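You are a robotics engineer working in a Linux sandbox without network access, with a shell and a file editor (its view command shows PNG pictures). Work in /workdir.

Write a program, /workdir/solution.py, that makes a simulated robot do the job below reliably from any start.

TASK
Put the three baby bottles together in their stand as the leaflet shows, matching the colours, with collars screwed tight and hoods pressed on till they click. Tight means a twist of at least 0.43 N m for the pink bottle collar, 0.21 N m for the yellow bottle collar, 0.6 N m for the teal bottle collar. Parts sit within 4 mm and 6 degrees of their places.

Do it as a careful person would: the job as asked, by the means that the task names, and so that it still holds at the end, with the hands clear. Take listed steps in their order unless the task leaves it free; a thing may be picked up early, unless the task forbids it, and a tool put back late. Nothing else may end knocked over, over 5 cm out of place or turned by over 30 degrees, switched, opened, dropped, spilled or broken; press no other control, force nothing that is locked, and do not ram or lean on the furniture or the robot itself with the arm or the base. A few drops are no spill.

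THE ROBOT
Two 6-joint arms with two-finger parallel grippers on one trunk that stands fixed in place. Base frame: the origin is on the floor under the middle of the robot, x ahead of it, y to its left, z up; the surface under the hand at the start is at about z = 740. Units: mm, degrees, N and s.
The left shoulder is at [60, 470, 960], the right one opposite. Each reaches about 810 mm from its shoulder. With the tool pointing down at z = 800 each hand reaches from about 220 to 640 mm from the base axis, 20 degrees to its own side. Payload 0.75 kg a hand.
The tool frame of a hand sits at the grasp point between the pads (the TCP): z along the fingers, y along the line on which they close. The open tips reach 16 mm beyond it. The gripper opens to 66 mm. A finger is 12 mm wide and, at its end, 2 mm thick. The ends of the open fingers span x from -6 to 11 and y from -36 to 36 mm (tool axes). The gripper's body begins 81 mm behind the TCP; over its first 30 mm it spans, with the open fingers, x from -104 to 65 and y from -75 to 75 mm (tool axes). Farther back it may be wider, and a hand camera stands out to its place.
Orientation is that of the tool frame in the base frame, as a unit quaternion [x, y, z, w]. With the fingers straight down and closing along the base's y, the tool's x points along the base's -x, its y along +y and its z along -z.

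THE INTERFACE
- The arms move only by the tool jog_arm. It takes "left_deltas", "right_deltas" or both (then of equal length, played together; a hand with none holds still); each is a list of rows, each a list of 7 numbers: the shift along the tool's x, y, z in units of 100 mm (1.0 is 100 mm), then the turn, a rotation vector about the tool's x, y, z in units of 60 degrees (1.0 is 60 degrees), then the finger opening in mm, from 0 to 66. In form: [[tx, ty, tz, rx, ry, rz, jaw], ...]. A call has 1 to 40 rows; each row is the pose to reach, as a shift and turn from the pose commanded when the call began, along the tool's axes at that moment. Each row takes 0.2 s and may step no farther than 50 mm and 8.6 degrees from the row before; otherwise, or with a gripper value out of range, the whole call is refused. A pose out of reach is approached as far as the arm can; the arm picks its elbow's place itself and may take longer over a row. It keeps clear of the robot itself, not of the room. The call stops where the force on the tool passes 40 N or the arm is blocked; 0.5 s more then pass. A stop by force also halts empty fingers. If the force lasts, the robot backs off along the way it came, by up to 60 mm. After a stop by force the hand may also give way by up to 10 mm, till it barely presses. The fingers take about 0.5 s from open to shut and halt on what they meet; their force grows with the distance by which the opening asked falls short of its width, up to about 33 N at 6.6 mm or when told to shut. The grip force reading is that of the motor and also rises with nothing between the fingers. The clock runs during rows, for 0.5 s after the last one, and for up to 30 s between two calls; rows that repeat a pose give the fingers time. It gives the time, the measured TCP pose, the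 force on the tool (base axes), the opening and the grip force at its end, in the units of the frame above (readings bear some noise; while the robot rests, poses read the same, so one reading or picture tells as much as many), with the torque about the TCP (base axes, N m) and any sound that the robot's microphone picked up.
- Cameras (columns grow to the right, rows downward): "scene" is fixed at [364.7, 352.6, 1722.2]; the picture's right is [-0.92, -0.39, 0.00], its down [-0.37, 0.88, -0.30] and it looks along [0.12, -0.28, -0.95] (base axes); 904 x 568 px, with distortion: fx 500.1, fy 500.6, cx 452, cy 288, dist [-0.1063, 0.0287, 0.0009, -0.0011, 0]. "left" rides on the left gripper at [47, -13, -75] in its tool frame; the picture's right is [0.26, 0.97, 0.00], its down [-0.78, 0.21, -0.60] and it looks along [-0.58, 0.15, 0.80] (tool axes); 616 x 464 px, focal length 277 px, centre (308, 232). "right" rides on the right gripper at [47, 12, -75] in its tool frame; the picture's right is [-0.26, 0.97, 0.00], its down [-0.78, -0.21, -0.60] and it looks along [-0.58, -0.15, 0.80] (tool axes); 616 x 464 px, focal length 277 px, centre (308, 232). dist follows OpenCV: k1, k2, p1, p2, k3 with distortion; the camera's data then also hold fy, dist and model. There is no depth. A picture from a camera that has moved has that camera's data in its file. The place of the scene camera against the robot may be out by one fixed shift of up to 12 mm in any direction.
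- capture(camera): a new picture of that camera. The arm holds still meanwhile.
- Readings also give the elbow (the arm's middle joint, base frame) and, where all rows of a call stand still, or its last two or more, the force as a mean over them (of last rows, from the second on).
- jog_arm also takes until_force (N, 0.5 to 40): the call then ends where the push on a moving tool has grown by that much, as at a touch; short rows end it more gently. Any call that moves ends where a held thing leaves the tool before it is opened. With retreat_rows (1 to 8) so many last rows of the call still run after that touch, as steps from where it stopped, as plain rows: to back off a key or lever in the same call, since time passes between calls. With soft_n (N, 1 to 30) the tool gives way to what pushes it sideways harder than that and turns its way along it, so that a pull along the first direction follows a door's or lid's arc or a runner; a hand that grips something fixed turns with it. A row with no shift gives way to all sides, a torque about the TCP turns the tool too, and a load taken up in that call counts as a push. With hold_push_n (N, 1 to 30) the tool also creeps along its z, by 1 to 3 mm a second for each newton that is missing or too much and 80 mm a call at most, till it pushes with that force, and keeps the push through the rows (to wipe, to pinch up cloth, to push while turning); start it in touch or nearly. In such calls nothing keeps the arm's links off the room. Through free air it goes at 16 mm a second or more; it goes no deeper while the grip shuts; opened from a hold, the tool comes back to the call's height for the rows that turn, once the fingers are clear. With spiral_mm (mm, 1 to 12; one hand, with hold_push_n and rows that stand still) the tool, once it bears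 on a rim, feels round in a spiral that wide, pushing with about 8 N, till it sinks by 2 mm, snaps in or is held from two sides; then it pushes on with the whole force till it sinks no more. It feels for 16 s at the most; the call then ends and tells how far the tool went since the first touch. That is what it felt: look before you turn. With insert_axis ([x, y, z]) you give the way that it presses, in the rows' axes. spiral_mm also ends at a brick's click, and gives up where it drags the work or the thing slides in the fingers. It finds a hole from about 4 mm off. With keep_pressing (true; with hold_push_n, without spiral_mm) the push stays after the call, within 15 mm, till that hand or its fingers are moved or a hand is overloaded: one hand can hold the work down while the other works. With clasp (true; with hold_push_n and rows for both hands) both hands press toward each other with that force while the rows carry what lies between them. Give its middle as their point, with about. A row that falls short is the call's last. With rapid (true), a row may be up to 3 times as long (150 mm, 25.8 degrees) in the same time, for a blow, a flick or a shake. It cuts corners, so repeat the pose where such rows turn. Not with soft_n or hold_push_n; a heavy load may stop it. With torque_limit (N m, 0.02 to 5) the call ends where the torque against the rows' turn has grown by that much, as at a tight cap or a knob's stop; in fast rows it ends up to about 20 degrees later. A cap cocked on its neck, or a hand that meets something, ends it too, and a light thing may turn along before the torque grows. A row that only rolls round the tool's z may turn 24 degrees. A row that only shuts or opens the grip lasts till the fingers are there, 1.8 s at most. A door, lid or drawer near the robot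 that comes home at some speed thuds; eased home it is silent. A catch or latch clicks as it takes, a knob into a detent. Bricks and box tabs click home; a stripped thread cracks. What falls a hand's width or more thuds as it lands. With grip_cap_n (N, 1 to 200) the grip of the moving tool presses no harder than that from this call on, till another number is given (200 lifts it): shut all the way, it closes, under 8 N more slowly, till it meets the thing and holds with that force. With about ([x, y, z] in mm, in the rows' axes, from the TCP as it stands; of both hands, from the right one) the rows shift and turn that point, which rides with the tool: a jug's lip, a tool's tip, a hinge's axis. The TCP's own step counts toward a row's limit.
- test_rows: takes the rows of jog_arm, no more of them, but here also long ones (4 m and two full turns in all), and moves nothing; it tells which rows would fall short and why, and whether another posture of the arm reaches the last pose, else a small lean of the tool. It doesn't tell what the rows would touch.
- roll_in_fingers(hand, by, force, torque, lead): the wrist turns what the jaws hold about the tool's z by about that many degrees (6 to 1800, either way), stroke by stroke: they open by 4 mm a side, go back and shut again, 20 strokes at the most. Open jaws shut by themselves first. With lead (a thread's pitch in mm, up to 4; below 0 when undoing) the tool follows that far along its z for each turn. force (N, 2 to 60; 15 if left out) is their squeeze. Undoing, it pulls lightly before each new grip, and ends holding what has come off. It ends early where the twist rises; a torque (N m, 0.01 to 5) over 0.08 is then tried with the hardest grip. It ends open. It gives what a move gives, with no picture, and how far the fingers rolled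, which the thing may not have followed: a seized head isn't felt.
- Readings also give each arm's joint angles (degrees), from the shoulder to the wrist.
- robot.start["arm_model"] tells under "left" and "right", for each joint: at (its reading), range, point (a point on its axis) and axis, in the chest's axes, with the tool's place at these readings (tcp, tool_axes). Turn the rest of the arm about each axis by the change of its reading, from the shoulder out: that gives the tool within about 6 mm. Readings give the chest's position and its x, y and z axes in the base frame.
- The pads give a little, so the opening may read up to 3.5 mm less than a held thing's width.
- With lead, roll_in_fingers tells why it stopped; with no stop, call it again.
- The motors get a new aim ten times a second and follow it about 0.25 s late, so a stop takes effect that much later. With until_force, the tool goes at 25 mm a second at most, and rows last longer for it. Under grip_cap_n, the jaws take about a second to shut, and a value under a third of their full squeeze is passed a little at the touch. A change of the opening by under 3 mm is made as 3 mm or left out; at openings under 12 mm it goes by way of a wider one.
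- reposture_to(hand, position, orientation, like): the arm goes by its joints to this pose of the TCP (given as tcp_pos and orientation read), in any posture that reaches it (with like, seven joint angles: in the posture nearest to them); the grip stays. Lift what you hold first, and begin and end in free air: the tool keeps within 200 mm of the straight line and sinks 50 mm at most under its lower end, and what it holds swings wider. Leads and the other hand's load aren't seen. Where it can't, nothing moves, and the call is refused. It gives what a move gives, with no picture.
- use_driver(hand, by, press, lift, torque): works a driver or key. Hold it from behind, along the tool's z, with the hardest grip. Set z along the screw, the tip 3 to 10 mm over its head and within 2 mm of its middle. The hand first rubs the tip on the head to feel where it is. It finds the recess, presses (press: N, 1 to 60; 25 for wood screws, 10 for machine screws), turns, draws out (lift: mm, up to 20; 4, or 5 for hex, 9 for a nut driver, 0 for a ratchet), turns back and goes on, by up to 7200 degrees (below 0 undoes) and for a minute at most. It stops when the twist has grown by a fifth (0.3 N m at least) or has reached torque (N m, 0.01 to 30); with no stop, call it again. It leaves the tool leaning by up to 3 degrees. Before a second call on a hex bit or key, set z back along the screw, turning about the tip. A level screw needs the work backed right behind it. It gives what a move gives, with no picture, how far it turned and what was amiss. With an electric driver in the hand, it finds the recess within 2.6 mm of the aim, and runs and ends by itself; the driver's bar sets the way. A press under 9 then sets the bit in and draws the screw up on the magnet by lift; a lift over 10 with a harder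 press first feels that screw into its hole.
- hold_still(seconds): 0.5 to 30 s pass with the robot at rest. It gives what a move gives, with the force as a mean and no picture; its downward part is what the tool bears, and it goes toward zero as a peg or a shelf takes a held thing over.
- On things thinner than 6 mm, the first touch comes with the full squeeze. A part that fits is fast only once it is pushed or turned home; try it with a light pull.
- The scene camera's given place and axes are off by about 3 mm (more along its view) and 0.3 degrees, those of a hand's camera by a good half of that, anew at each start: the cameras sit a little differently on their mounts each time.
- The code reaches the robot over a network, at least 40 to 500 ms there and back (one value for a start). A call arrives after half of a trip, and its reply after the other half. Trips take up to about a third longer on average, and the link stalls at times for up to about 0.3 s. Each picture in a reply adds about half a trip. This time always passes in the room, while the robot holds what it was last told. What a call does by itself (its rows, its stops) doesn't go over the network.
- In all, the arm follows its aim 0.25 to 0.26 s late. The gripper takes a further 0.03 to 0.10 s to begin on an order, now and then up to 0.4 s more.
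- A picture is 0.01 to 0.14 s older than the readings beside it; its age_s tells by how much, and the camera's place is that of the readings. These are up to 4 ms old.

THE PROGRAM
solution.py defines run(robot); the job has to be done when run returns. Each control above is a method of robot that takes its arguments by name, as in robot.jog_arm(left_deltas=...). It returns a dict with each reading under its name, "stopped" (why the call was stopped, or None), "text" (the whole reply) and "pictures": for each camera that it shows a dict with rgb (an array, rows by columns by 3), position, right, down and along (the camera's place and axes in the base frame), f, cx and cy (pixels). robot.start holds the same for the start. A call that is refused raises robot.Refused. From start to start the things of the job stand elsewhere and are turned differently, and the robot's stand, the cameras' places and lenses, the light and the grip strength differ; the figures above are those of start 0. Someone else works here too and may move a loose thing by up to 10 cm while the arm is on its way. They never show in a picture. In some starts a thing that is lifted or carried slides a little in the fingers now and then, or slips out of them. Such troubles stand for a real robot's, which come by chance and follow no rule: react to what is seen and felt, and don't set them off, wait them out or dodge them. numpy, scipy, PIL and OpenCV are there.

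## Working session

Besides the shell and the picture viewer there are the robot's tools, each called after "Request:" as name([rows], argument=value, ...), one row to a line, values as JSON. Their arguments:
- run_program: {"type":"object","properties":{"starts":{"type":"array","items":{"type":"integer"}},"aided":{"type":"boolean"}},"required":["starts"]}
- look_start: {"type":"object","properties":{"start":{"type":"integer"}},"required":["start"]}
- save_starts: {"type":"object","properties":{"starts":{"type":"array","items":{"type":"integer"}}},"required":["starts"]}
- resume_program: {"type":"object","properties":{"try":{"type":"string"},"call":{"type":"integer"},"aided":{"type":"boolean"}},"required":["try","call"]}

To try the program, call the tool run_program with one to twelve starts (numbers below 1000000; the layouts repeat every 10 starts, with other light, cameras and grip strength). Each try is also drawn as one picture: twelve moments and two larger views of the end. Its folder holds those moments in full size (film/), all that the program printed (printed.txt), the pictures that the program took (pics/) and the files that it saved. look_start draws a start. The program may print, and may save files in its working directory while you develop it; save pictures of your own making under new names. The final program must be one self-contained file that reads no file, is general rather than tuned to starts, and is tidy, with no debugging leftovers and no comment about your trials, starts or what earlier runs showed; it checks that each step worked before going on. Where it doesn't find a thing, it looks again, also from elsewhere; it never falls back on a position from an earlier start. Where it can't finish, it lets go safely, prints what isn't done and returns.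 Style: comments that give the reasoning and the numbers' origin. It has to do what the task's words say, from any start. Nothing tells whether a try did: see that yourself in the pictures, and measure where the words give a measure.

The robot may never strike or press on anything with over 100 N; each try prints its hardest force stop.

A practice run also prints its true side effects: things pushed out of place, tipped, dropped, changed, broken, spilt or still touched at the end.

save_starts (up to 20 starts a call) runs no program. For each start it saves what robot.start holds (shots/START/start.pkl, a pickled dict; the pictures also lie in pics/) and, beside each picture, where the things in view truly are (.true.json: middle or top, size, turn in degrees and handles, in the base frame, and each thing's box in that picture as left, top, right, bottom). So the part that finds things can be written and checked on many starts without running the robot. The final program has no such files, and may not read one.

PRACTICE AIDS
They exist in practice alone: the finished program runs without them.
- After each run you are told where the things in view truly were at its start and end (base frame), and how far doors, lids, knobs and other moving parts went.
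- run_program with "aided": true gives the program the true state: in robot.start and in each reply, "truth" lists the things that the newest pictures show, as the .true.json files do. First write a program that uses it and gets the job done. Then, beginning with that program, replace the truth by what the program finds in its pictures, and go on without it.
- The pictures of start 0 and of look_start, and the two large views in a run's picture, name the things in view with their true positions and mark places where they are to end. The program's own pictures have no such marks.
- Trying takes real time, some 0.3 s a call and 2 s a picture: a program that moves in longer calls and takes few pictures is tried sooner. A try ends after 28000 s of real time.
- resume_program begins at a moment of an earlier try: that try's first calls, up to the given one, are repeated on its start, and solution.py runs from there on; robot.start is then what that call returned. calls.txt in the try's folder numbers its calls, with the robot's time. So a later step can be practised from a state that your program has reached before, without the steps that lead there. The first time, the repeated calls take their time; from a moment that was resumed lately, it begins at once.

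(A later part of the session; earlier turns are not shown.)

View /tmp/a.png

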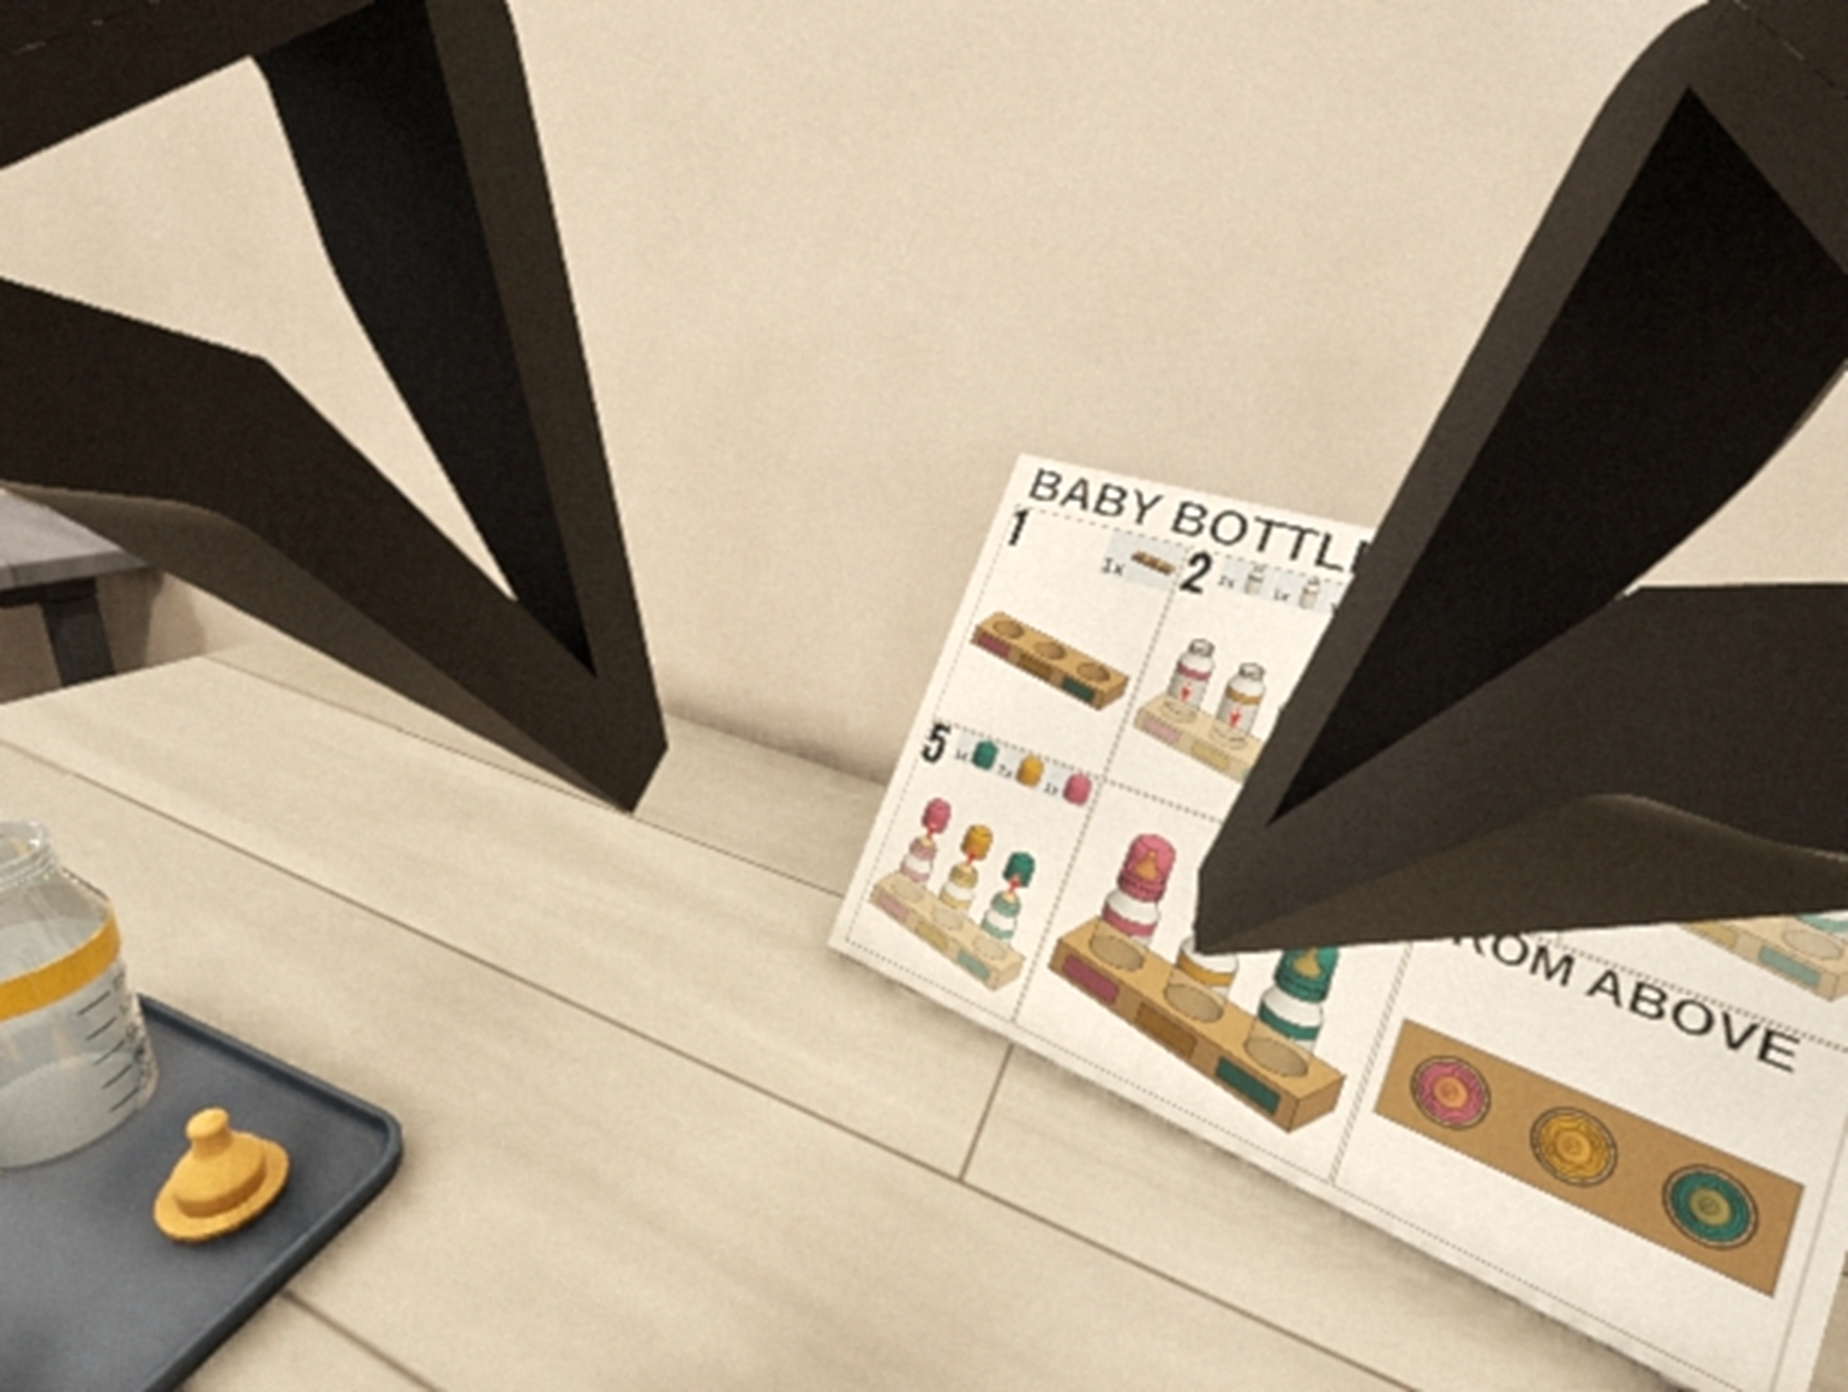

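View /tmp/b.png

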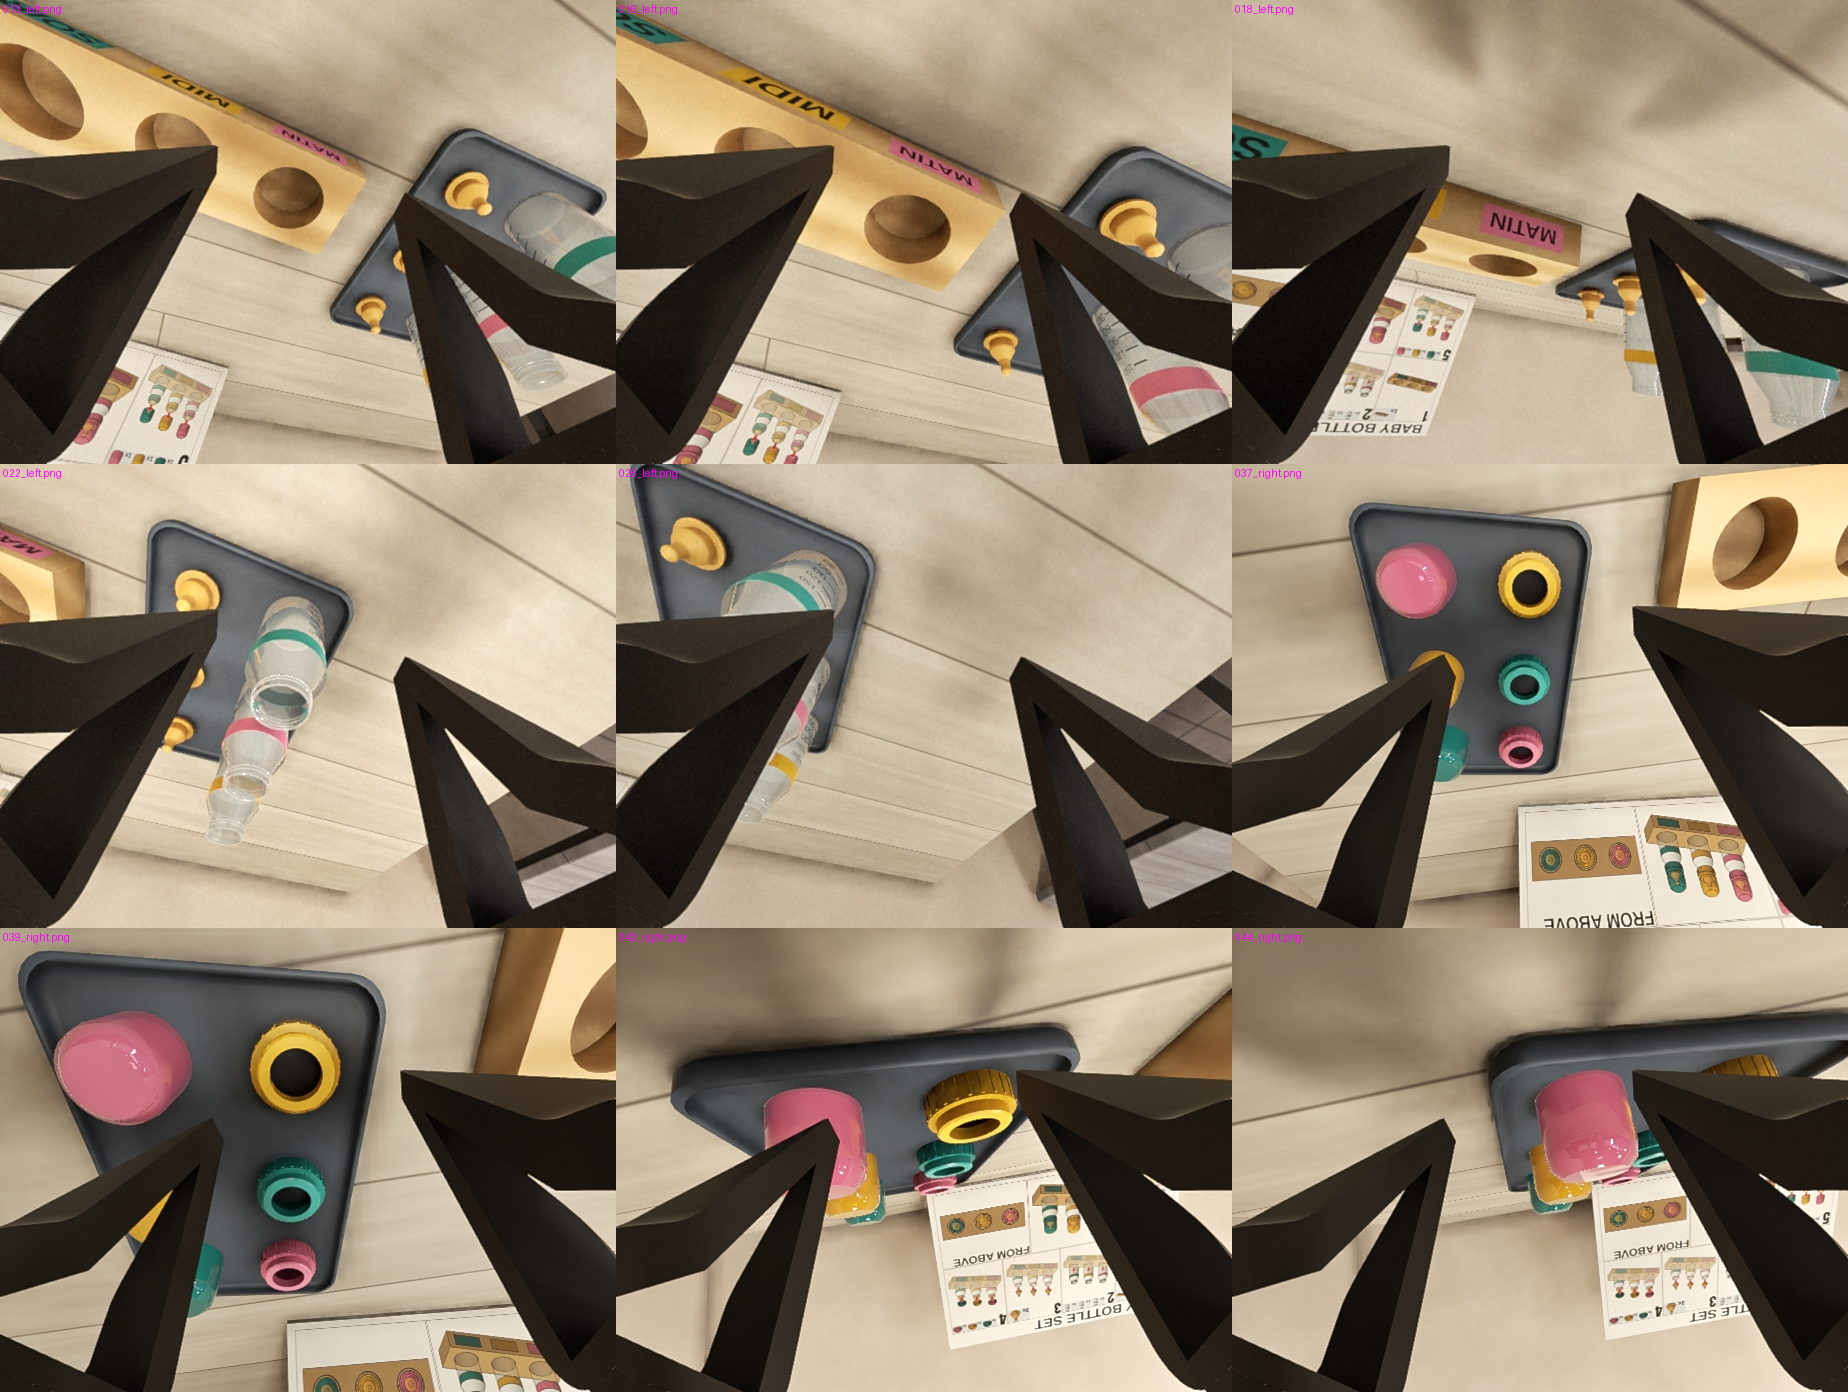

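```bash
cd /workdir; python3 -c "
import pickle,json,numpy as np
np.set_printoptions(suppress=True,linewidth=200)
for s in range(20):
    d=pickle.load(open(f'shots/{s}/start.pkl','rb'))
    t=json.load(open(f'shots/{s}/pics/000_scene.true.json'))['things']
    m=d['arm_model']
    print(s,d['chest position'],d['chest axes'][0],m['left']['point'][1],m['right']['point'][1],d['left_tcp_pos'],d['left_orientation'],d['right_tcp_pos'],d['right_orientation'])
    if s>=10: continue
    st=[x for x in t if 'stand' in x['name']][0]; c=np.array(st['centre'][:2]); a=np.radians(st['yaw']); u=np.array([np.cos(a),np.sin(a)])
    L=np.array(m['left']['point'][1][:2]);R=np.array(m['right']['point'][1][:2])
    print('   wells L',[round(np.linalg.norm(c+k*86*u-L)) for k in (-1,0,1)],'R',[round(np.linalg.norm(c+k*86*u-R)) for k in (-1,0,1)])
    for key,S in (('baby',L),('teat',L),('collar',R),('hood',R)):
        print('   ',key,[round(np.linalg.norm(np.array(x['centre'][:2])-S)) for x in t if key in x['name']],[round(np.linalg.norm(np.array(x['centre'][:2])-(L+R-S))) for x in t if key in x['name']],end='')
    print()
"
```

```text
0 [0.1, -0.0, 959.9] [1.0, 0.0, 0.0] [60.0, 470.0, 0.0] [60.0, -470.0, 0.0] [383.2, 240.5, 996.9] [0.0, 1.0, 0.003, -0.004] [345.3, -79.0, 1002.2] [-0.001, 1.0, -0.005, -0.004]
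   wells L [535, 576, 627] R [763, 685, 610]
    baby [501, 585, 415] [984, 1021, 954]    teat [429, 512, 595] [875, 908, 947]    collar [596, 489, 538] [886, 746, 815]    hood [423, 479, 543] [799, 863, 930]
1 [0.0, -0.0, 960.1] [1.0, -0.0002, 0.0] [60.0, 470.0, 0.0] [60.0, -470.0, 0.0] [463.9, 336.9, 1004.5] [0.0, 1.0, 0.002, -0.006] [276.1, -87.3, 1057.0] [0.001, 1.0, -0.006, -0.003]
   wells L [508, 576, 648] R [780, 725, 676]
    baby [619, 703, 535] [1077, 1111, 1049]    teat [528, 613, 697] [969, 999, 1035]    collar [581, 485, 529] [741, 624, 680]    hood [416, 465, 524] [688, 740, 797]
2 [-0.0, 0.2, 960.1] [1.0, 0.0, 0.0] [60.0, 470.0, 0.0] [60.0, -470.0, 0.0] [293.7, 748.9, 1018.9] [0.0, 1.0, -0.014, -0.011] [271.5, -102.2, 1064.2] [-0.001, 1.0, -0.006, -0.004]
   wells L [493, 559, 631] R [748, 686, 630]
    baby [577, 660, 492] [1039, 1066, 1017]    teat [484, 569, 654] [935, 958, 988]    collar [668, 528, 596] [867, 754, 809]    hood [481, 554, 631] [819, 870, 925]
3 [0.1, -0.1, 960.1] [1.0, 0.0, 0.0] [60.0, 470.0, 0.0] [60.0, -470.0, 0.0] [365.8, 202.4, 1000.0] [0.0, 1.0, 0.004, -0.004] [285.0, -54.8, 1041.7] [0.0, 1.0, -0.007, -0.003]
   wells L [559, 618, 683] R [795, 736, 683]
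    baby [393, 474, 315] [972, 1025, 924]    teat [359, 430, 505] [854, 906, 962]    collar [641, 482, 561] [851, 775, 809]    hood [455, 537, 620] [851, 881, 920]
4 [-0.1, 0.0, 960.0] [1.0, 0.0, 0.0] [60.0, 470.0, 0.0] [60.0, -470.0, 0.0] [314.6, 163.9, 1071.8] [0.001, 1.0, 0.005, -0.003] [349.1, -56.8, 994.9] [-0.001, 1.0, -0.006, -0.004]
   wells L [608, 641, 684] R [856, 784, 714]
    baby [484, 569, 400] [1006, 1033, 986]    teat [398, 483, 568] [904, 925, 955]    collar [666, 552, 606] [870, 731, 799]    hood [490, 549, 615] [784, 848, 915]
5 [-0.0, -0.1, 960.0] [1.0, 0.0, 0.0] [60.0, 470.0, 0.0] [60.0, -470.0, 0.0] [377.6, 263.9, 1058.7] [0.001, 1.0, 0.004, -0.005] [285.1, -55.6, 1082.1] [0.0, 1.0, -0.005, -0.003]
   wells L [568, 608, 656] R [854, 784, 717]
    baby [591, 676, 506] [1058, 1100, 1021]    teat [512, 597, 680] [945, 984, 1029]    collar [595, 492, 540] [769, 649, 706]    hood [424, 479, 542] [712, 765, 823]
6 [-0.0, -0.1, 960.1] [1.0, 0.0001, 0.0] [60.0, 470.0, 0.0] [60.0, -470.0, 0.0] [334.6, 116.7, 1019.6] [0.001, 1.0, 0.004, -0.004] [329.9, -127.9, 1033.7] [0.0, 1.0, -0.005, -0.005]
   wells L [577, 622, 675] R [722, 646, 572]
    baby [571, 655, 486] [947, 985, 915]    teat [504, 586, 668] [836, 871, 913]    collar [595, 439, 516] [887, 802, 841]    hood [408, 489, 572] [875, 912, 954]
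7 [-0.1, -0.1, 960.1] [1.0, 0.0, 0.0] [60.0, 470.0, 0.0] [60.0, -470.0, 0.0] [320.6, 722.2, 993.2] [0.0, 1.0, -0.013, -0.013] [321.3, -149.5, 1051.5] [0.0, 1.0, -0.004, -0.003]
   wells L [591, 631, 679] R [762, 687, 614]
    baby [583, 668, 500] [999, 1024, 982]    teat [492, 577, 662] [899, 918, 944]    collar [585, 423, 504] [879, 815, 843]    hood [403, 486, 571] [892, 917, 950]
8 [0.1, 0.1, 960.0] [1.0, 0.0, 0.0] [60.0, 470.0, 0.0] [60.0, -470.0, 0.0] [465.6, 350.9, 984.2] [0.0, 1.0, 0.001, -0.007] [346.3, -75.4, 1014.5] [-0.001, 1.0, -0.005, -0.004]
   wells L [583, 603, 635] R [854, 774, 695]
    baby [423, 508, 338] [1003, 1029, 983]    teat [340, 423, 508] [901, 922, 950]    collar [669, 549, 606] [869, 735, 801]    hood [489, 553, 621] [792, 852, 917]
9 [0.1, 0.0, 959.9] [1.0, -0.0002, 0.0] [60.0, 470.0, 0.0] [60.0, -470.0, 0.0] [325.9, 716.1, 972.1] [0.0, 1.0, -0.013, -0.014] [321.1, -149.3, 1051.0] [0.0, 1.0, -0.006, -0.003]
   wells L [619, 624, 642] R [744, 658, 572]
    baby [555, 639, 470] [947, 975, 925]    teat [476, 560, 644] [843, 867, 897]    collar [600, 448, 523] [891, 798, 841]    hood [412, 492, 573] [870, 909, 956]
10 [-0.0, -0.1, 959.9] [1.0, 0.0, 0.0] [60.0, 470.0, 0.0] [60.0, -470.0, 0.0] [391.2, 263.1, 1062.8] [0.0, 1.0, 0.003, -0.005] [338.9, -102.5, 1028.1] [-0.001, 1.0, -0.006, -0.003]
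11 [-0.1, 0.3, 960.0] [1.0, -0.0002, 0.0] [60.0, 470.0, 0.0] [60.0, -470.0, 0.0] [275.5, 761.4, 983.2] [0.001, 1.0, -0.015, -0.011] [286.3, -41.0, 1051.3] [0.0, 1.0, -0.006, -0.004]
12 [0.0, -0.2, 959.9] [1.0, 0.0, 0.0] [60.0, 470.0, 0.0] [60.0, -470.0, 0.0] [293.5, 748.4, 1005.9] [0.0, 1.0, -0.015, -0.012] [281.9, -68.0, 1065.4] [-0.001, 1.0, -0.006, -0.003]
13 [0.2, 0.1, 960.1] [1.0, 0.0, 0.0] [60.0, 470.0, 0.0] [60.0, -470.0, 0.0] [300.1, 188.1, 1081.1] [0.0, 1.0, 0.005, -0.004] [284.7, -57.6, 1085.2] [-0.001, 1.0, -0.007, -0.004]
14 [0.0, 0.0, 959.9] [1.0, 0.0, 0.0] [60.0, 470.0, 0.0] [60.0, -470.0, 0.0] [385.8, 288.9, 992.6] [0.001, 1.0, 0.004, -0.004] [345.0, -79.4, 1039.3] [-0.001, 1.0, -0.006, -0.004]
15 [-0.1, -0.2, 959.8] [1.0, -0.0001, 0.0] [60.0, 470.0, 0.0] [60.0, -470.0, 0.0] [274.9, 764.1, 1046.2] [0.0, 1.0, -0.014, -0.01] [339.6, -98.8, 1009.1] [0.001, 1.0, -0.005, -0.003]
16 [0.1, -0.0, 959.8] [1.0, 0.0, 0.0] [60.0, 470.0, 0.0] [60.0, -470.0, 0.0] [328.2, 715.4, 1033.4] [-0.001, 1.0, -0.012, -0.015] [321.2, -148.4, 1051.4] [-0.001, 1.0, -0.004, -0.005]
17 [-0.2, 0.1, 960.0] [1.0, 0.0, 0.0] [60.0, 470.0, 0.0] [60.0, -470.0, 0.0] [321.1, 722.7, 1011.4] [-0.001, 1.0, -0.014, -0.014] [329.4, -129.9, 1012.4] [-0.001, 1.0, -0.004, -0.003]
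18 [-0.0, -0.1, 960.0] [1.0, -0.0003, 0.0] [60.0, 470.0, 0.0] [60.0, -470.0, 0.0] [311.0, 169.6, 1063.1] [0.001, 1.0, 0.004, -0.004] [338.8, -103.6, 1022.0] [0.0, 1.0, -0.005, -0.003]
19 [0.1, -0.1, 959.9] [1.0, 0.0, 0.0] [60.0, 470.0, 0.0] [60.0, -470.0, 0.0] [325.7, 716.3, 973.9] [0.0, 1.0, -0.013, -0.014] [332.9, -120.3, 1037.6] [-0.001, 1.0, -0.006, -0.004]
```

```bash
cd /workdir; cat > dev/kin.py <<'EOF'
import numpy as np
from scipy.spatial.transform import Rotation as Rot
def rotv(w): return Rot.from_rotvec(w).as_matrix()
def logR(R): return Rot.from_matrix(R).as_rotvec()
class Kin:
    def __init__(s,start,name):
        m=start['arm_model'][name]; use=[i for i,(a,b) in enumerate(m['range']) if b>a]; s.use=use
        C=np.array(start['chest axes'],float).T; c=np.array(start['chest position'],float)
        s.at=np.radians(np.array(m['at'])[use]); s.lim=np.radians(np.array(m['range'])[use])
        s.pt=np.array(m['point'])[use]@C.T+c; ax=np.array(m['axis'])[use]@C.T; s.ax=ax/np.linalg.norm(ax,axis=1)[:,None]
        s.tcp=C@np.array(m['tcp'])+c; s.R0=Rot.from_matrix(C@np.array(m['tool_axes']).T).as_matrix()
        s.shoulder=s.pt[1]
    def fk(s,q,jac=False):
        R=np.eye(3); t=np.zeros(3); A=[];P=[]
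        Rs=Rot.from_rotvec(s.ax*(q-s.at)[:,None]).as_matrix()
        for i in range(6):
            A.append(R@s.ax[i]); P.append(R@s.pt[i]+t)
            t=t+R@(s.pt[i]-Rs[i]@s.pt[i]); R=R@Rs[i]
        p=R@s.tcp+t; Rt=R@s.R0
        if not jac: return p,Rt
        A=np.array(A);P=np.array(P)
        return p,Rt,np.vstack([np.cross(A,p-P).T,A.T]),P
    def ik(s,p,R,q):
        q=np.array(q,float)
        for _ in range(60):
            pp,RR,J,_=s.fk(q,True); e=np.r_[p-pp,200*logR(R@RR.T)]; J=J*np.r_[1,1,1,200,200,200][:,None]
            if np.linalg.norm(e)<0.02: return q
            dq=np.linalg.solve(J.T@J+4*np.eye(6),J.T@e); dq*=min(1,0.3/np.abs(dq).max())
            q=np.clip(q+dq,s.lim[:,0],s.lim[:,1])
        return None
EOF
cat > /tmp/t.py <<'EOF'
import sys,pickle,re; sys.path.insert(0,'dev')
from kin import *
np.set_printoptions(suppress=True,linewidth=200,precision=2)
st=pickle.load(open('shots/0/start.pkl','rb'))
log=pickle.load(open('runs/002_start0/log.pkl','rb'))
print(log[1][2].keys()); print(log[1][2]['truth'] if 'truth' in log[1][2] else None)
print({k:v for k,v in log[1][2]['pictures']['left'].items() if k!='rgb'})
K={n:Kin(st,n) for n in ('left','right')}
for l in open('runs/002_start0/printed.txt'):
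    m=re.match(r'(left|right) .*cmd \[(.*?)\] err \[(.*?)\].* q (\[.*?\])',l)
    if m:
        p=np.array(m[2].split(),float)+np.array(m[3].split(),float); k=K[m[1]]
        print(m[1],p,k.fk(np.radians(np.array(eval(m[4]))[k.use]))[0]-p)
EOF
python3 /tmp/t.py | cut -c1-1500
```

```text
dict_keys(['stopped', 'text', 'taken', 'truth', 'pictures'])
[{'name': 'wooden bottle stand', 'centre': [478.0, 73.0, 758.0], 'size': [270.0, 84.0, 36.0], 'yaw': -101.0, 'tilt': 0, 'foot_top_z': [740.0, 776.0]}, {'name': 'pink baby bottle', 'centre': [553.0, 382.0, 804.0], 'size': [54.0, 54.0, 118.0], 'yaw': -97.0, 'tilt': 0, 'foot_top_z': [745.0, 863.0]}, {'name': 'bottle teat', 'centre': [458.0, 309.0, 766.0], 'size': [35.0, 35.0, 43.0], 'yaw': -97.0, 'tilt': 0, 'foot_top_z': [745.0, 788.0]}, {'name': 'yellow baby bottle', 'centre': [637.0, 372.0, 804.0], 'size': [54.0, 54.0, 118.0], 'yaw': -72.0, 'tilt': 0, 'foot_top_z': [745.0, 863.0]}, {'name': 'bottle teat', 'centre': [543.0, 299.0, 766.0], 'size': [35.0, 35.0, 43.0], 'yaw': -97.0, 'tilt': 0, 'foot_top_z': [745.0, 788.0]}, {'name': 'teal baby bottle', 'centre': [468.0, 392.0, 804.0], 'size': [54.0, 54.0, 118.0], 'yaw': -47.0, 'tilt': 0, 'foot_top_z': [745.0, 863.0]}, {'name': 'bottle teat', 'centre': [627.0, 289.0, 766.0], 'size': [35.0, 35.0, 43.0], 'yaw': -97.0, 'tilt': 0, 'foot_top_z': [745.0, 788.0]}, {'name': 'pink bottle collar', 'centre': [605.0, -228.0, 755.0], 'size': [48.0, 48.0, 20.0], 'yaw': -110.0, 'tilt': 0, 'foot_top_z': [745.0, 765.0]}, {'name': 'pink bottle hood', 'centre': [418.0, -244.0, 766.0], 'size': [46.0, 46.0, 43.0], 'yaw': -110.0, 'tilt': 0, 'foot_top_z': [745.0, 788.0]}, {'name': 'yellow bottle collar', 'centre': [445.0, -169.0, 755.0], 'size': [48.0, 48.0, 20.0], 'yaw': -110.0, 'tilt': 0, 'foot_top_z':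 [745.0, 765.0]}, {'name': 'yellow bottle hood', 'c
{'position': array([ 441.4,   48.8, 1063.5]), 'right': array([-0.23,  0.97, -0.13]), 'down': array([0.38, 0.21, 0.9 ]), 'along': array([ 0.9 ,  0.16, -0.41]), 'f': 277.3, 'cx': 308.0, 'cy': 232.0, 'age_s': 0.043}
right [ 302.2 -398.2  998.3] [-0.18  0.16 -0.28]
left [302.4 449.7 998.1] [-0.23 -0.09 -0.06]
left [ 519.5   60.5 1021.1] [ 0.25  0.02 -0.05]
left [ 553.1   68.2 1016.9] [ 0.03 -0.42 -0.32]
left [ 552.9   68.6 1011.7] [0.53 0.47 0.07]
left [430.2 161.8 897. ] [-0.02 -0.28  0.13]
left [433.3 159.8 846.7] [ 0.08  0.38 -0.64]
left [354.7 164.6 801.2] [ 0.   -0.34 -0.12]
left [351.4 290.3 950.4] [ 0.27  0.39 -0.62]
left [411.2 396.6 913.1] [-0.21  0.15 -0.35]
left [418.8 479.1 947.9] [-0.07 -0.09 -0.55]
left [423.  479.8 914.2] [-0.   -0.23 -0.39]
left [303.8 478.9 908.5] [0.46 0.41 0.27]
left [314.3 476.  896.8] [ 0.09  0.32 -0.35]
left [314.1 472.2 893.7] [ 0.2   0.09 -0.22]
left [ 271.1  572.1 1095.4] [ 0.27 -0.22 -0.17]
right [ 443.1 -169.   902.3] [ 0.2   0.03 -0.03]
right [ 446.7 -166.5  828.6] [ 0.37 -0.05  0.11]
right [ 381.8 -167.4  789.8] [-0.09  0.21  0.24]
right [ 360.1 -238.9  785.7] [ 0.16  0.35 -0.18]
right [ 358.2 -240.   950.1] [0.17 0.06 0.3 ]
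```

```bash
cd /workdir; cat > dev/base1.py <<'EOF'
import pickle
np.set_printoptions(suppress=True,linewidth=220,precision=2)
DOWN=np.array([[-1.,0,0],[0,1,0],[0,0,-1]])
def Rz(d): return Rot.from_euler('z',d,degrees=True).as_matrix()
def Ry(d): return Rot.from_euler('y',d,degrees=True).as_matrix()
def Rx(d): return Rot.from_euler('x',d,degrees=True).as_matrix()
def ori(yaw,tilt=0): return Rz(yaw)@Ry(-tilt)@DOWN
LOG=[]; MOV=[]
class Arm:
    def __init__(s,robot,name):
        s.robot=robot; s.name=name; s.k=Kin(robot.start,name); s.read(robot.start); s.cp=s.p.copy(); s.cR=s.R.copy(); s.jaw=66; s.cq=s.q.copy()
    def read(s,r):
        n=s.name; s.r=r
        s.p=np.array(r[n+'_tcp_pos'],float); s.R=Rot.from_quat(r[n+'_orientation']).as_matrix()
        s.F=np.array(r[n+'_wrist_force']); s.T=np.array(r[n+'_wrist_torque']); s.gap=r[n+'_finger_gap']; s.q=np.radians(np.array(r[n+'_joint angles'])[s.k.use])
    def az(s,p): d=np.array(p[:2])-s.k.shoulder[:2]; return np.degrees(np.arctan2(d[1],d[0]))
    def rows(s,p,R,jaw,step=30,turn=7,hold=1):
        d=s.cR.T@(np.array(p,float)-s.cp); w=Rot.from_matrix(s.cR.T@R).as_rotvec(degrees=True)
        n=max(1,int(np.ceil(max(np.linalg.norm(d)/step,np.linalg.norm(w)/turn))))
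        return [[float(x) for x in (*(d*min(k,n)/n/100),*(w*min(k,n)/n/60),jaw)] for k in range(1,n+1+hold)]
    def go(s,p,R=None,jaw=None,step=30,turn=7,hold=1,tag='',**kw):
        R=s.cR if R is None else R; s.jaw=s.jaw if jaw is None else jaw; p=np.array(p,float)
        q=s.k.ik(p,R,s.cq)
        if q is None: print('UNREACHABLE',s.name,tag,p); return None
        rows=s.rows(p,R,s.jaw,step,turn,hold)
        r=s.robot.jog_arm(**{s.name+'_deltas':rows},**kw)
        q0=s.q; s.cp=p; s.cR=R; s.cq=q; s.read(r)
        MOV.append(dict(arm=s.name,tag=tag,q0=q0,cq=q,q=s.q,F=s.F,T=s.T,p=s.p,R=s.R,cp=p,cR=R))
        print(s.name[0],tag,'t',r['clock'],'cmd',s.cp.round(1),'err',(s.p-s.cp).round(1),'qerr',np.degrees(s.q-q).round(1),'F',s.F,'T',s.T,'gap',s.gap,r['stopped'] or '')
        return r
    def snap(s,tag=''):
        r=s.robot.capture(camera=s.name); LOG.append(dict(tag=tag,cam=s.name,pic=r['pictures'][s.name],truth=r.get('truth'),p=s.p,R=s.R,q=s.q,F=s.F,T=s.T,gap=s.gap)); return r
def scene(robot,tag=''):
    r=robot.capture(camera='scene'); LOG.append(dict(tag=tag,cam='scene',pic=r['pictures']['scene'],truth=r.get('truth'))); return r
def dump():
    pickle.dump((LOG,MOV),open('log.pkl','wb'))
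EOF
cat > dev/e2.py <<'EOF'
def run(robot):
    L=Arm(robot,'left'); R=Arm(robot,'right')
    R.go([300,-480,1000],DOWN); L.go([300,520,1000],DOWN); scene(robot)
    r=robot.test_rows(right_deltas=[[0,0,0,0,0,0,66],[-1,0,0,0,0,0,66],[-6,0,0,0,0,0,66]]); print(r['text'],[k for k in r])
    p=np.array([400.,-60,900]); R.go(p,ori(40))
    for ax in range(3):
        for d in (1,2,3,4,6,8,12,16,12,8,6,4,2,0,-2,-4,-8,-12,0):
            e=np.zeros(3); e[ax]=d; R.go(p+e,tag='hy%d'%ax,hold=0)
    r=robot.hold_still(seconds=2); print(r['text'])
    r=robot.reposture_to(hand='right',position=list(p),orientation=list(Rot.from_matrix(ori(40)).as_quat())); print(r['text'])
    R.go(p,tag='after')
    rng=np.random.default_rng(0)
    for tgt,yaw,tilt in (([445,-169,900],0,0),([445,-169,900],40,0),([445,-169,900],80,0),([445,-169,900],130,0),([445,-169,900],-50,0),([445,-169,830],35,0),([525,-199,830],30,0),([560,-199,830],30,20),([605,-228,820],25,30),([420,-244,850],30,0),([420,-244,850],30,-20),([400,-200,1000],30,0),([400,-100,950],45,20),([450,0,900],50,0),([470,40,850],50,30),([400,-60,800],50,60),([380,-140,775],20,75),([370,-240,775],20,75),([370,-240,900],20,30)):
        if R.go(tgt,ori(yaw,tilt)): R.snap()
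    R.go([300,-480,1000],DOWN)
    for tgt,yaw,tilt in (([450,330,950],-20,0),([458,309,850],-20,0),([450,330,950],20,0),([450,330,950],-70,0),([450,330,950],-120,0),([550,330,930],-20,20),([468,392,900],-10,0),([430,200,900],-30,0),([460,150,850],-30,0),([478,73,830],-40,20),([420,200,850],-20,40),([420,260,790],-20,65),([440,310,800],-10,45),([440,300,950],-10,30),([420,392,900],-10,45),([425,400,840],-10,55),([420,392,950],-10,30),([600,150,930],-20,60),([640,100,900],-25,60)):
        if L.go(tgt,ori(yaw,tilt)): L.snap()
    L.go([500,200,1000],ori(-20,20))
    dump()
EOF
cat dev/kin.py dev/base1.py dev/e2.py > solution.py
```

```text
(no output)
```

Request:
run_program(starts=[0], aided=true)

```text
start 0: the program ran to its end; ended at 146 s after 136 calls; force stops 0; side effects: none; picture: runs/003_start0/film.png
truly, at the start (base frame, mm): wooden bottle stand middle [478.0, 73.0, 758.0], turned -101.0 degrees; pink baby bottle middle [553.0, 382.0, 804.0], turned -97.0 degrees; bottle teat middle [458.0, 309.0, 766.0], turned -97.0 degrees; yellow baby bottle middle [637.0, 372.0, 804.0], turned -72.0 degrees; bottle teat middle [543.0, 299.0, 766.0], turned -97.0 degrees; teal baby bottle middle [468.0, 392.0, 804.0], turned -47.0 degrees; bottle teat middle [627.0, 289.0, 766.0], turned -97.0 degrees; pink bottle collar middle [605.0, -228.0, 755.0], turned -110.0 degrees; pink bottle hood middle [418.0, -244.0, 766.0], turned -110.0 degrees; yellow bottle collar middle [445.0, -169.0, 755.0], turned -110.0 degrees; yellow bottle hood middle [497.0, -274.0, 766.0], turned -110.0 degrees; teal bottle collar middle [525.0, -199.0, 755.0], turned -110.0 degrees; teal bottle hood middle [577.0, -303.0, 766.0], turned -110.0 degrees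; drying tray middle [548.0, 342.0, 747.0], turned -97.0 degrees; drying tray middle [511.0, -236.0, 747.0], turned -110.0 degrees
truly, at the end (base frame, mm): wooden bottle stand middle [478.0, 73.0, 758.0], turned -101.0 degrees; pink baby bottle middle [553.0, 382.0, 804.0], turned -97.0 degrees; bottle teat middle [458.0, 309.0, 766.0], turned -97.0 degrees; yellow baby bottle middle [637.0, 372.0, 804.0], turned -72.0 degrees; bottle teat middle [543.0, 299.0, 766.0], turned -97.0 degrees; teal baby bottle middle [468.0, 392.0, 804.0], turned -47.0 degrees; bottle teat middle [627.0, 289.0, 766.0], turned -97.0 degrees; pink bottle collar middle [605.0, -228.0, 755.0], turned -110.0 degrees; pink bottle hood middle [418.0, -244.0, 766.0], turned -110.0 degrees; yellow bottle collar middle [445.0, -169.0, 755.0], turned -110.0 degrees; yellow bottle hood middle [497.0, -274.0, 766.0], turned -110.0 degrees; teal bottle collar middle [525.0, -199.0, 755.0], turned -110.0 degrees; teal bottle hood middle [577.0, -303.0, 766.0], turned -110.0 degrees; drying tray middle [511.0, -236.0, 747.0], turned -110.0 degrees; drying tray middle [548.0, 342.0, 747.0], turned -97.0 degrees
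ap 65.9 
l  t 108.7 cmd [458. 309. 850.] err [ 2.1 -0.7  7.3] qerr [-0.2 -0.7 -0.4  0.5  0.4 -0.6] F [2.5 0.1 4.1] T [ 0.07  0.13 -0.03] gap 65.9 
l  t 111.0 cmd [450. 330. 950.] err [ -2.2  -0.9 -12.5] qerr [ 0.1  1.6  0.2  0.3 -0.1 -0.3] F [ 0.1  0.2 -4.7] T [-0.01 -0.18 -0.01] gap 65.9 
l  t 114.5 cmd [450. 330. 950.] err [ -2.    0.1 -11.2] qerr [-0.1  1.5  0.1  0.3  0.3 -0. ] F [ 4.1 -2.  -2.8] T [0.03 0.   0.03] gap 65.9 
l  t 117.1 cmd [450. 330. 950.] err [ -2.1   0.1 -10.8] qerr [-0.1  1.5  0.1  0.4  0.3 -0. ] F [ 3.9 -1.8 -1.4] T [0.09 0.11 0.02] gap 65.9 
l  t 121.2 cmd [550. 330. 930.] err [-3.4  0.9  0.8] qerr [-0.1 -0.5  0.7  0.5 -0.  -0.2] F [-7.7  2.8 -0.2] T [0.03 0.16 0.  ] gap 65.9 
l  t 123.0 cmd [468. 392. 900.] err [ 0.3 -2.5 -8.9] qerr [ 0.1  1.6 -0.5  0.6 -0.1 -0.4] F [ 7.4 -2.2 -2.5] T [-0.09 -0.14 -0.02] gap 65.9 
l  t 125.4 cmd [430. 200. 900.] err [-1.1  1.2  2.7] qerr [-0.2 -0.4  0.2  0.3  0.3 -0.2] F [-8.1  4.8 -1.1] T [-0.13 -0.08  0.02] gap 65.9 
l  t 127.0 cmd [460. 150. 850.] err [-1.2  1.1  2.7] qerr [ 0.  -0.3  0.1 -0.   0.4  0.1] F [-6.4  5.   1.4] T [0.03 0.1  0.  ] gap 65.9 
l  t 128.8 cmd [478.  73. 830.] err [1.6 0.  6.4] qerr [-0.1 -0.5 -0.2 -0.1  0.5  0.2] F [ 0.8 -0.2  2.2] T [0.09 0.14 0.04] gap 65.9 
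l  t 131.1 cmd [420. 200. 850.] err [-0.2  0.1 -7.6] qerr [ 0.   1.2 -0.5  0.7  0.2 -0.7] F [ 5.1 -5.1 -4. ] T [ 0.04 -0.04  0.1 ] gap 65.9 
UNREACHABLE left  [420. 260. 790.]
l  t 133.1 cmd [440. 310. 800.] err [ 3.4 -3.9  7.1] qerr [ 0.3 -0.9 -0.6  0.7 -0.7 -0.6] F [ 1.2 -1.   4.2] T [-0.05  0.18  0.01] gap 65.9 
l  t 135.5 cmd [440. 300. 950.] err [ -3.4   2.2 -10.5] qerr [-0.2  1.   0.5  0.3  0.1 -0. ] F [-0.8 -0.5 -4.9] T [-0.05 -0.15 -0.05] gap 65.9 
l  t 137.6 cmd [420. 392. 900.] err [ 2.2 -6.9  0.2] qerr [  1.2   0.6  -2.2  64.4  -0.8 -63.1] F [ 7.2 -2.6 -1.5] T [0.11 0.   0.13] gap 65.9 
UNREACHABLE left  [425. 400. 840.]
l  t 138.6 cmd [420. 392. 950.] err [  2.2  -6.9 -49.7] qerr [  1.7   4.8  13.3 -73.2 -28.6  74.4] F [ 7.2 -1.4 -1.5] T [0.09 0.   0.14] gap 65.9 
l  t 142.0 cmd [600. 150. 930.] err [-3.2 -2.5  7.6] qerr [  1.5   1.1   6.1 -47.   13.7  45.2] F [-6.7  3.4  2.3] T [-0.02  0.18 -0.04] gap 65.9 
l  t 143.6 cmd [640. 100. 900.] err [ 2.8 -5.  21.3] qerr [  1.2  -0.    4.6 -70.7   9.5  67.7] F [-8.8  4.6  2.9] T [ 0.   -0.15  0.08] gap 65.9 
l  t 146.1 cmd [ 500.  200. 1000.] err [-12.7  -4.9 -31.5] qerr [  3.9  -5.7  18.5 -12.5 -22.7  12. ] F [ 7.5 -5.4 -0.6] T [-0.07 -0.17 -0.04] gap 65.9
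```

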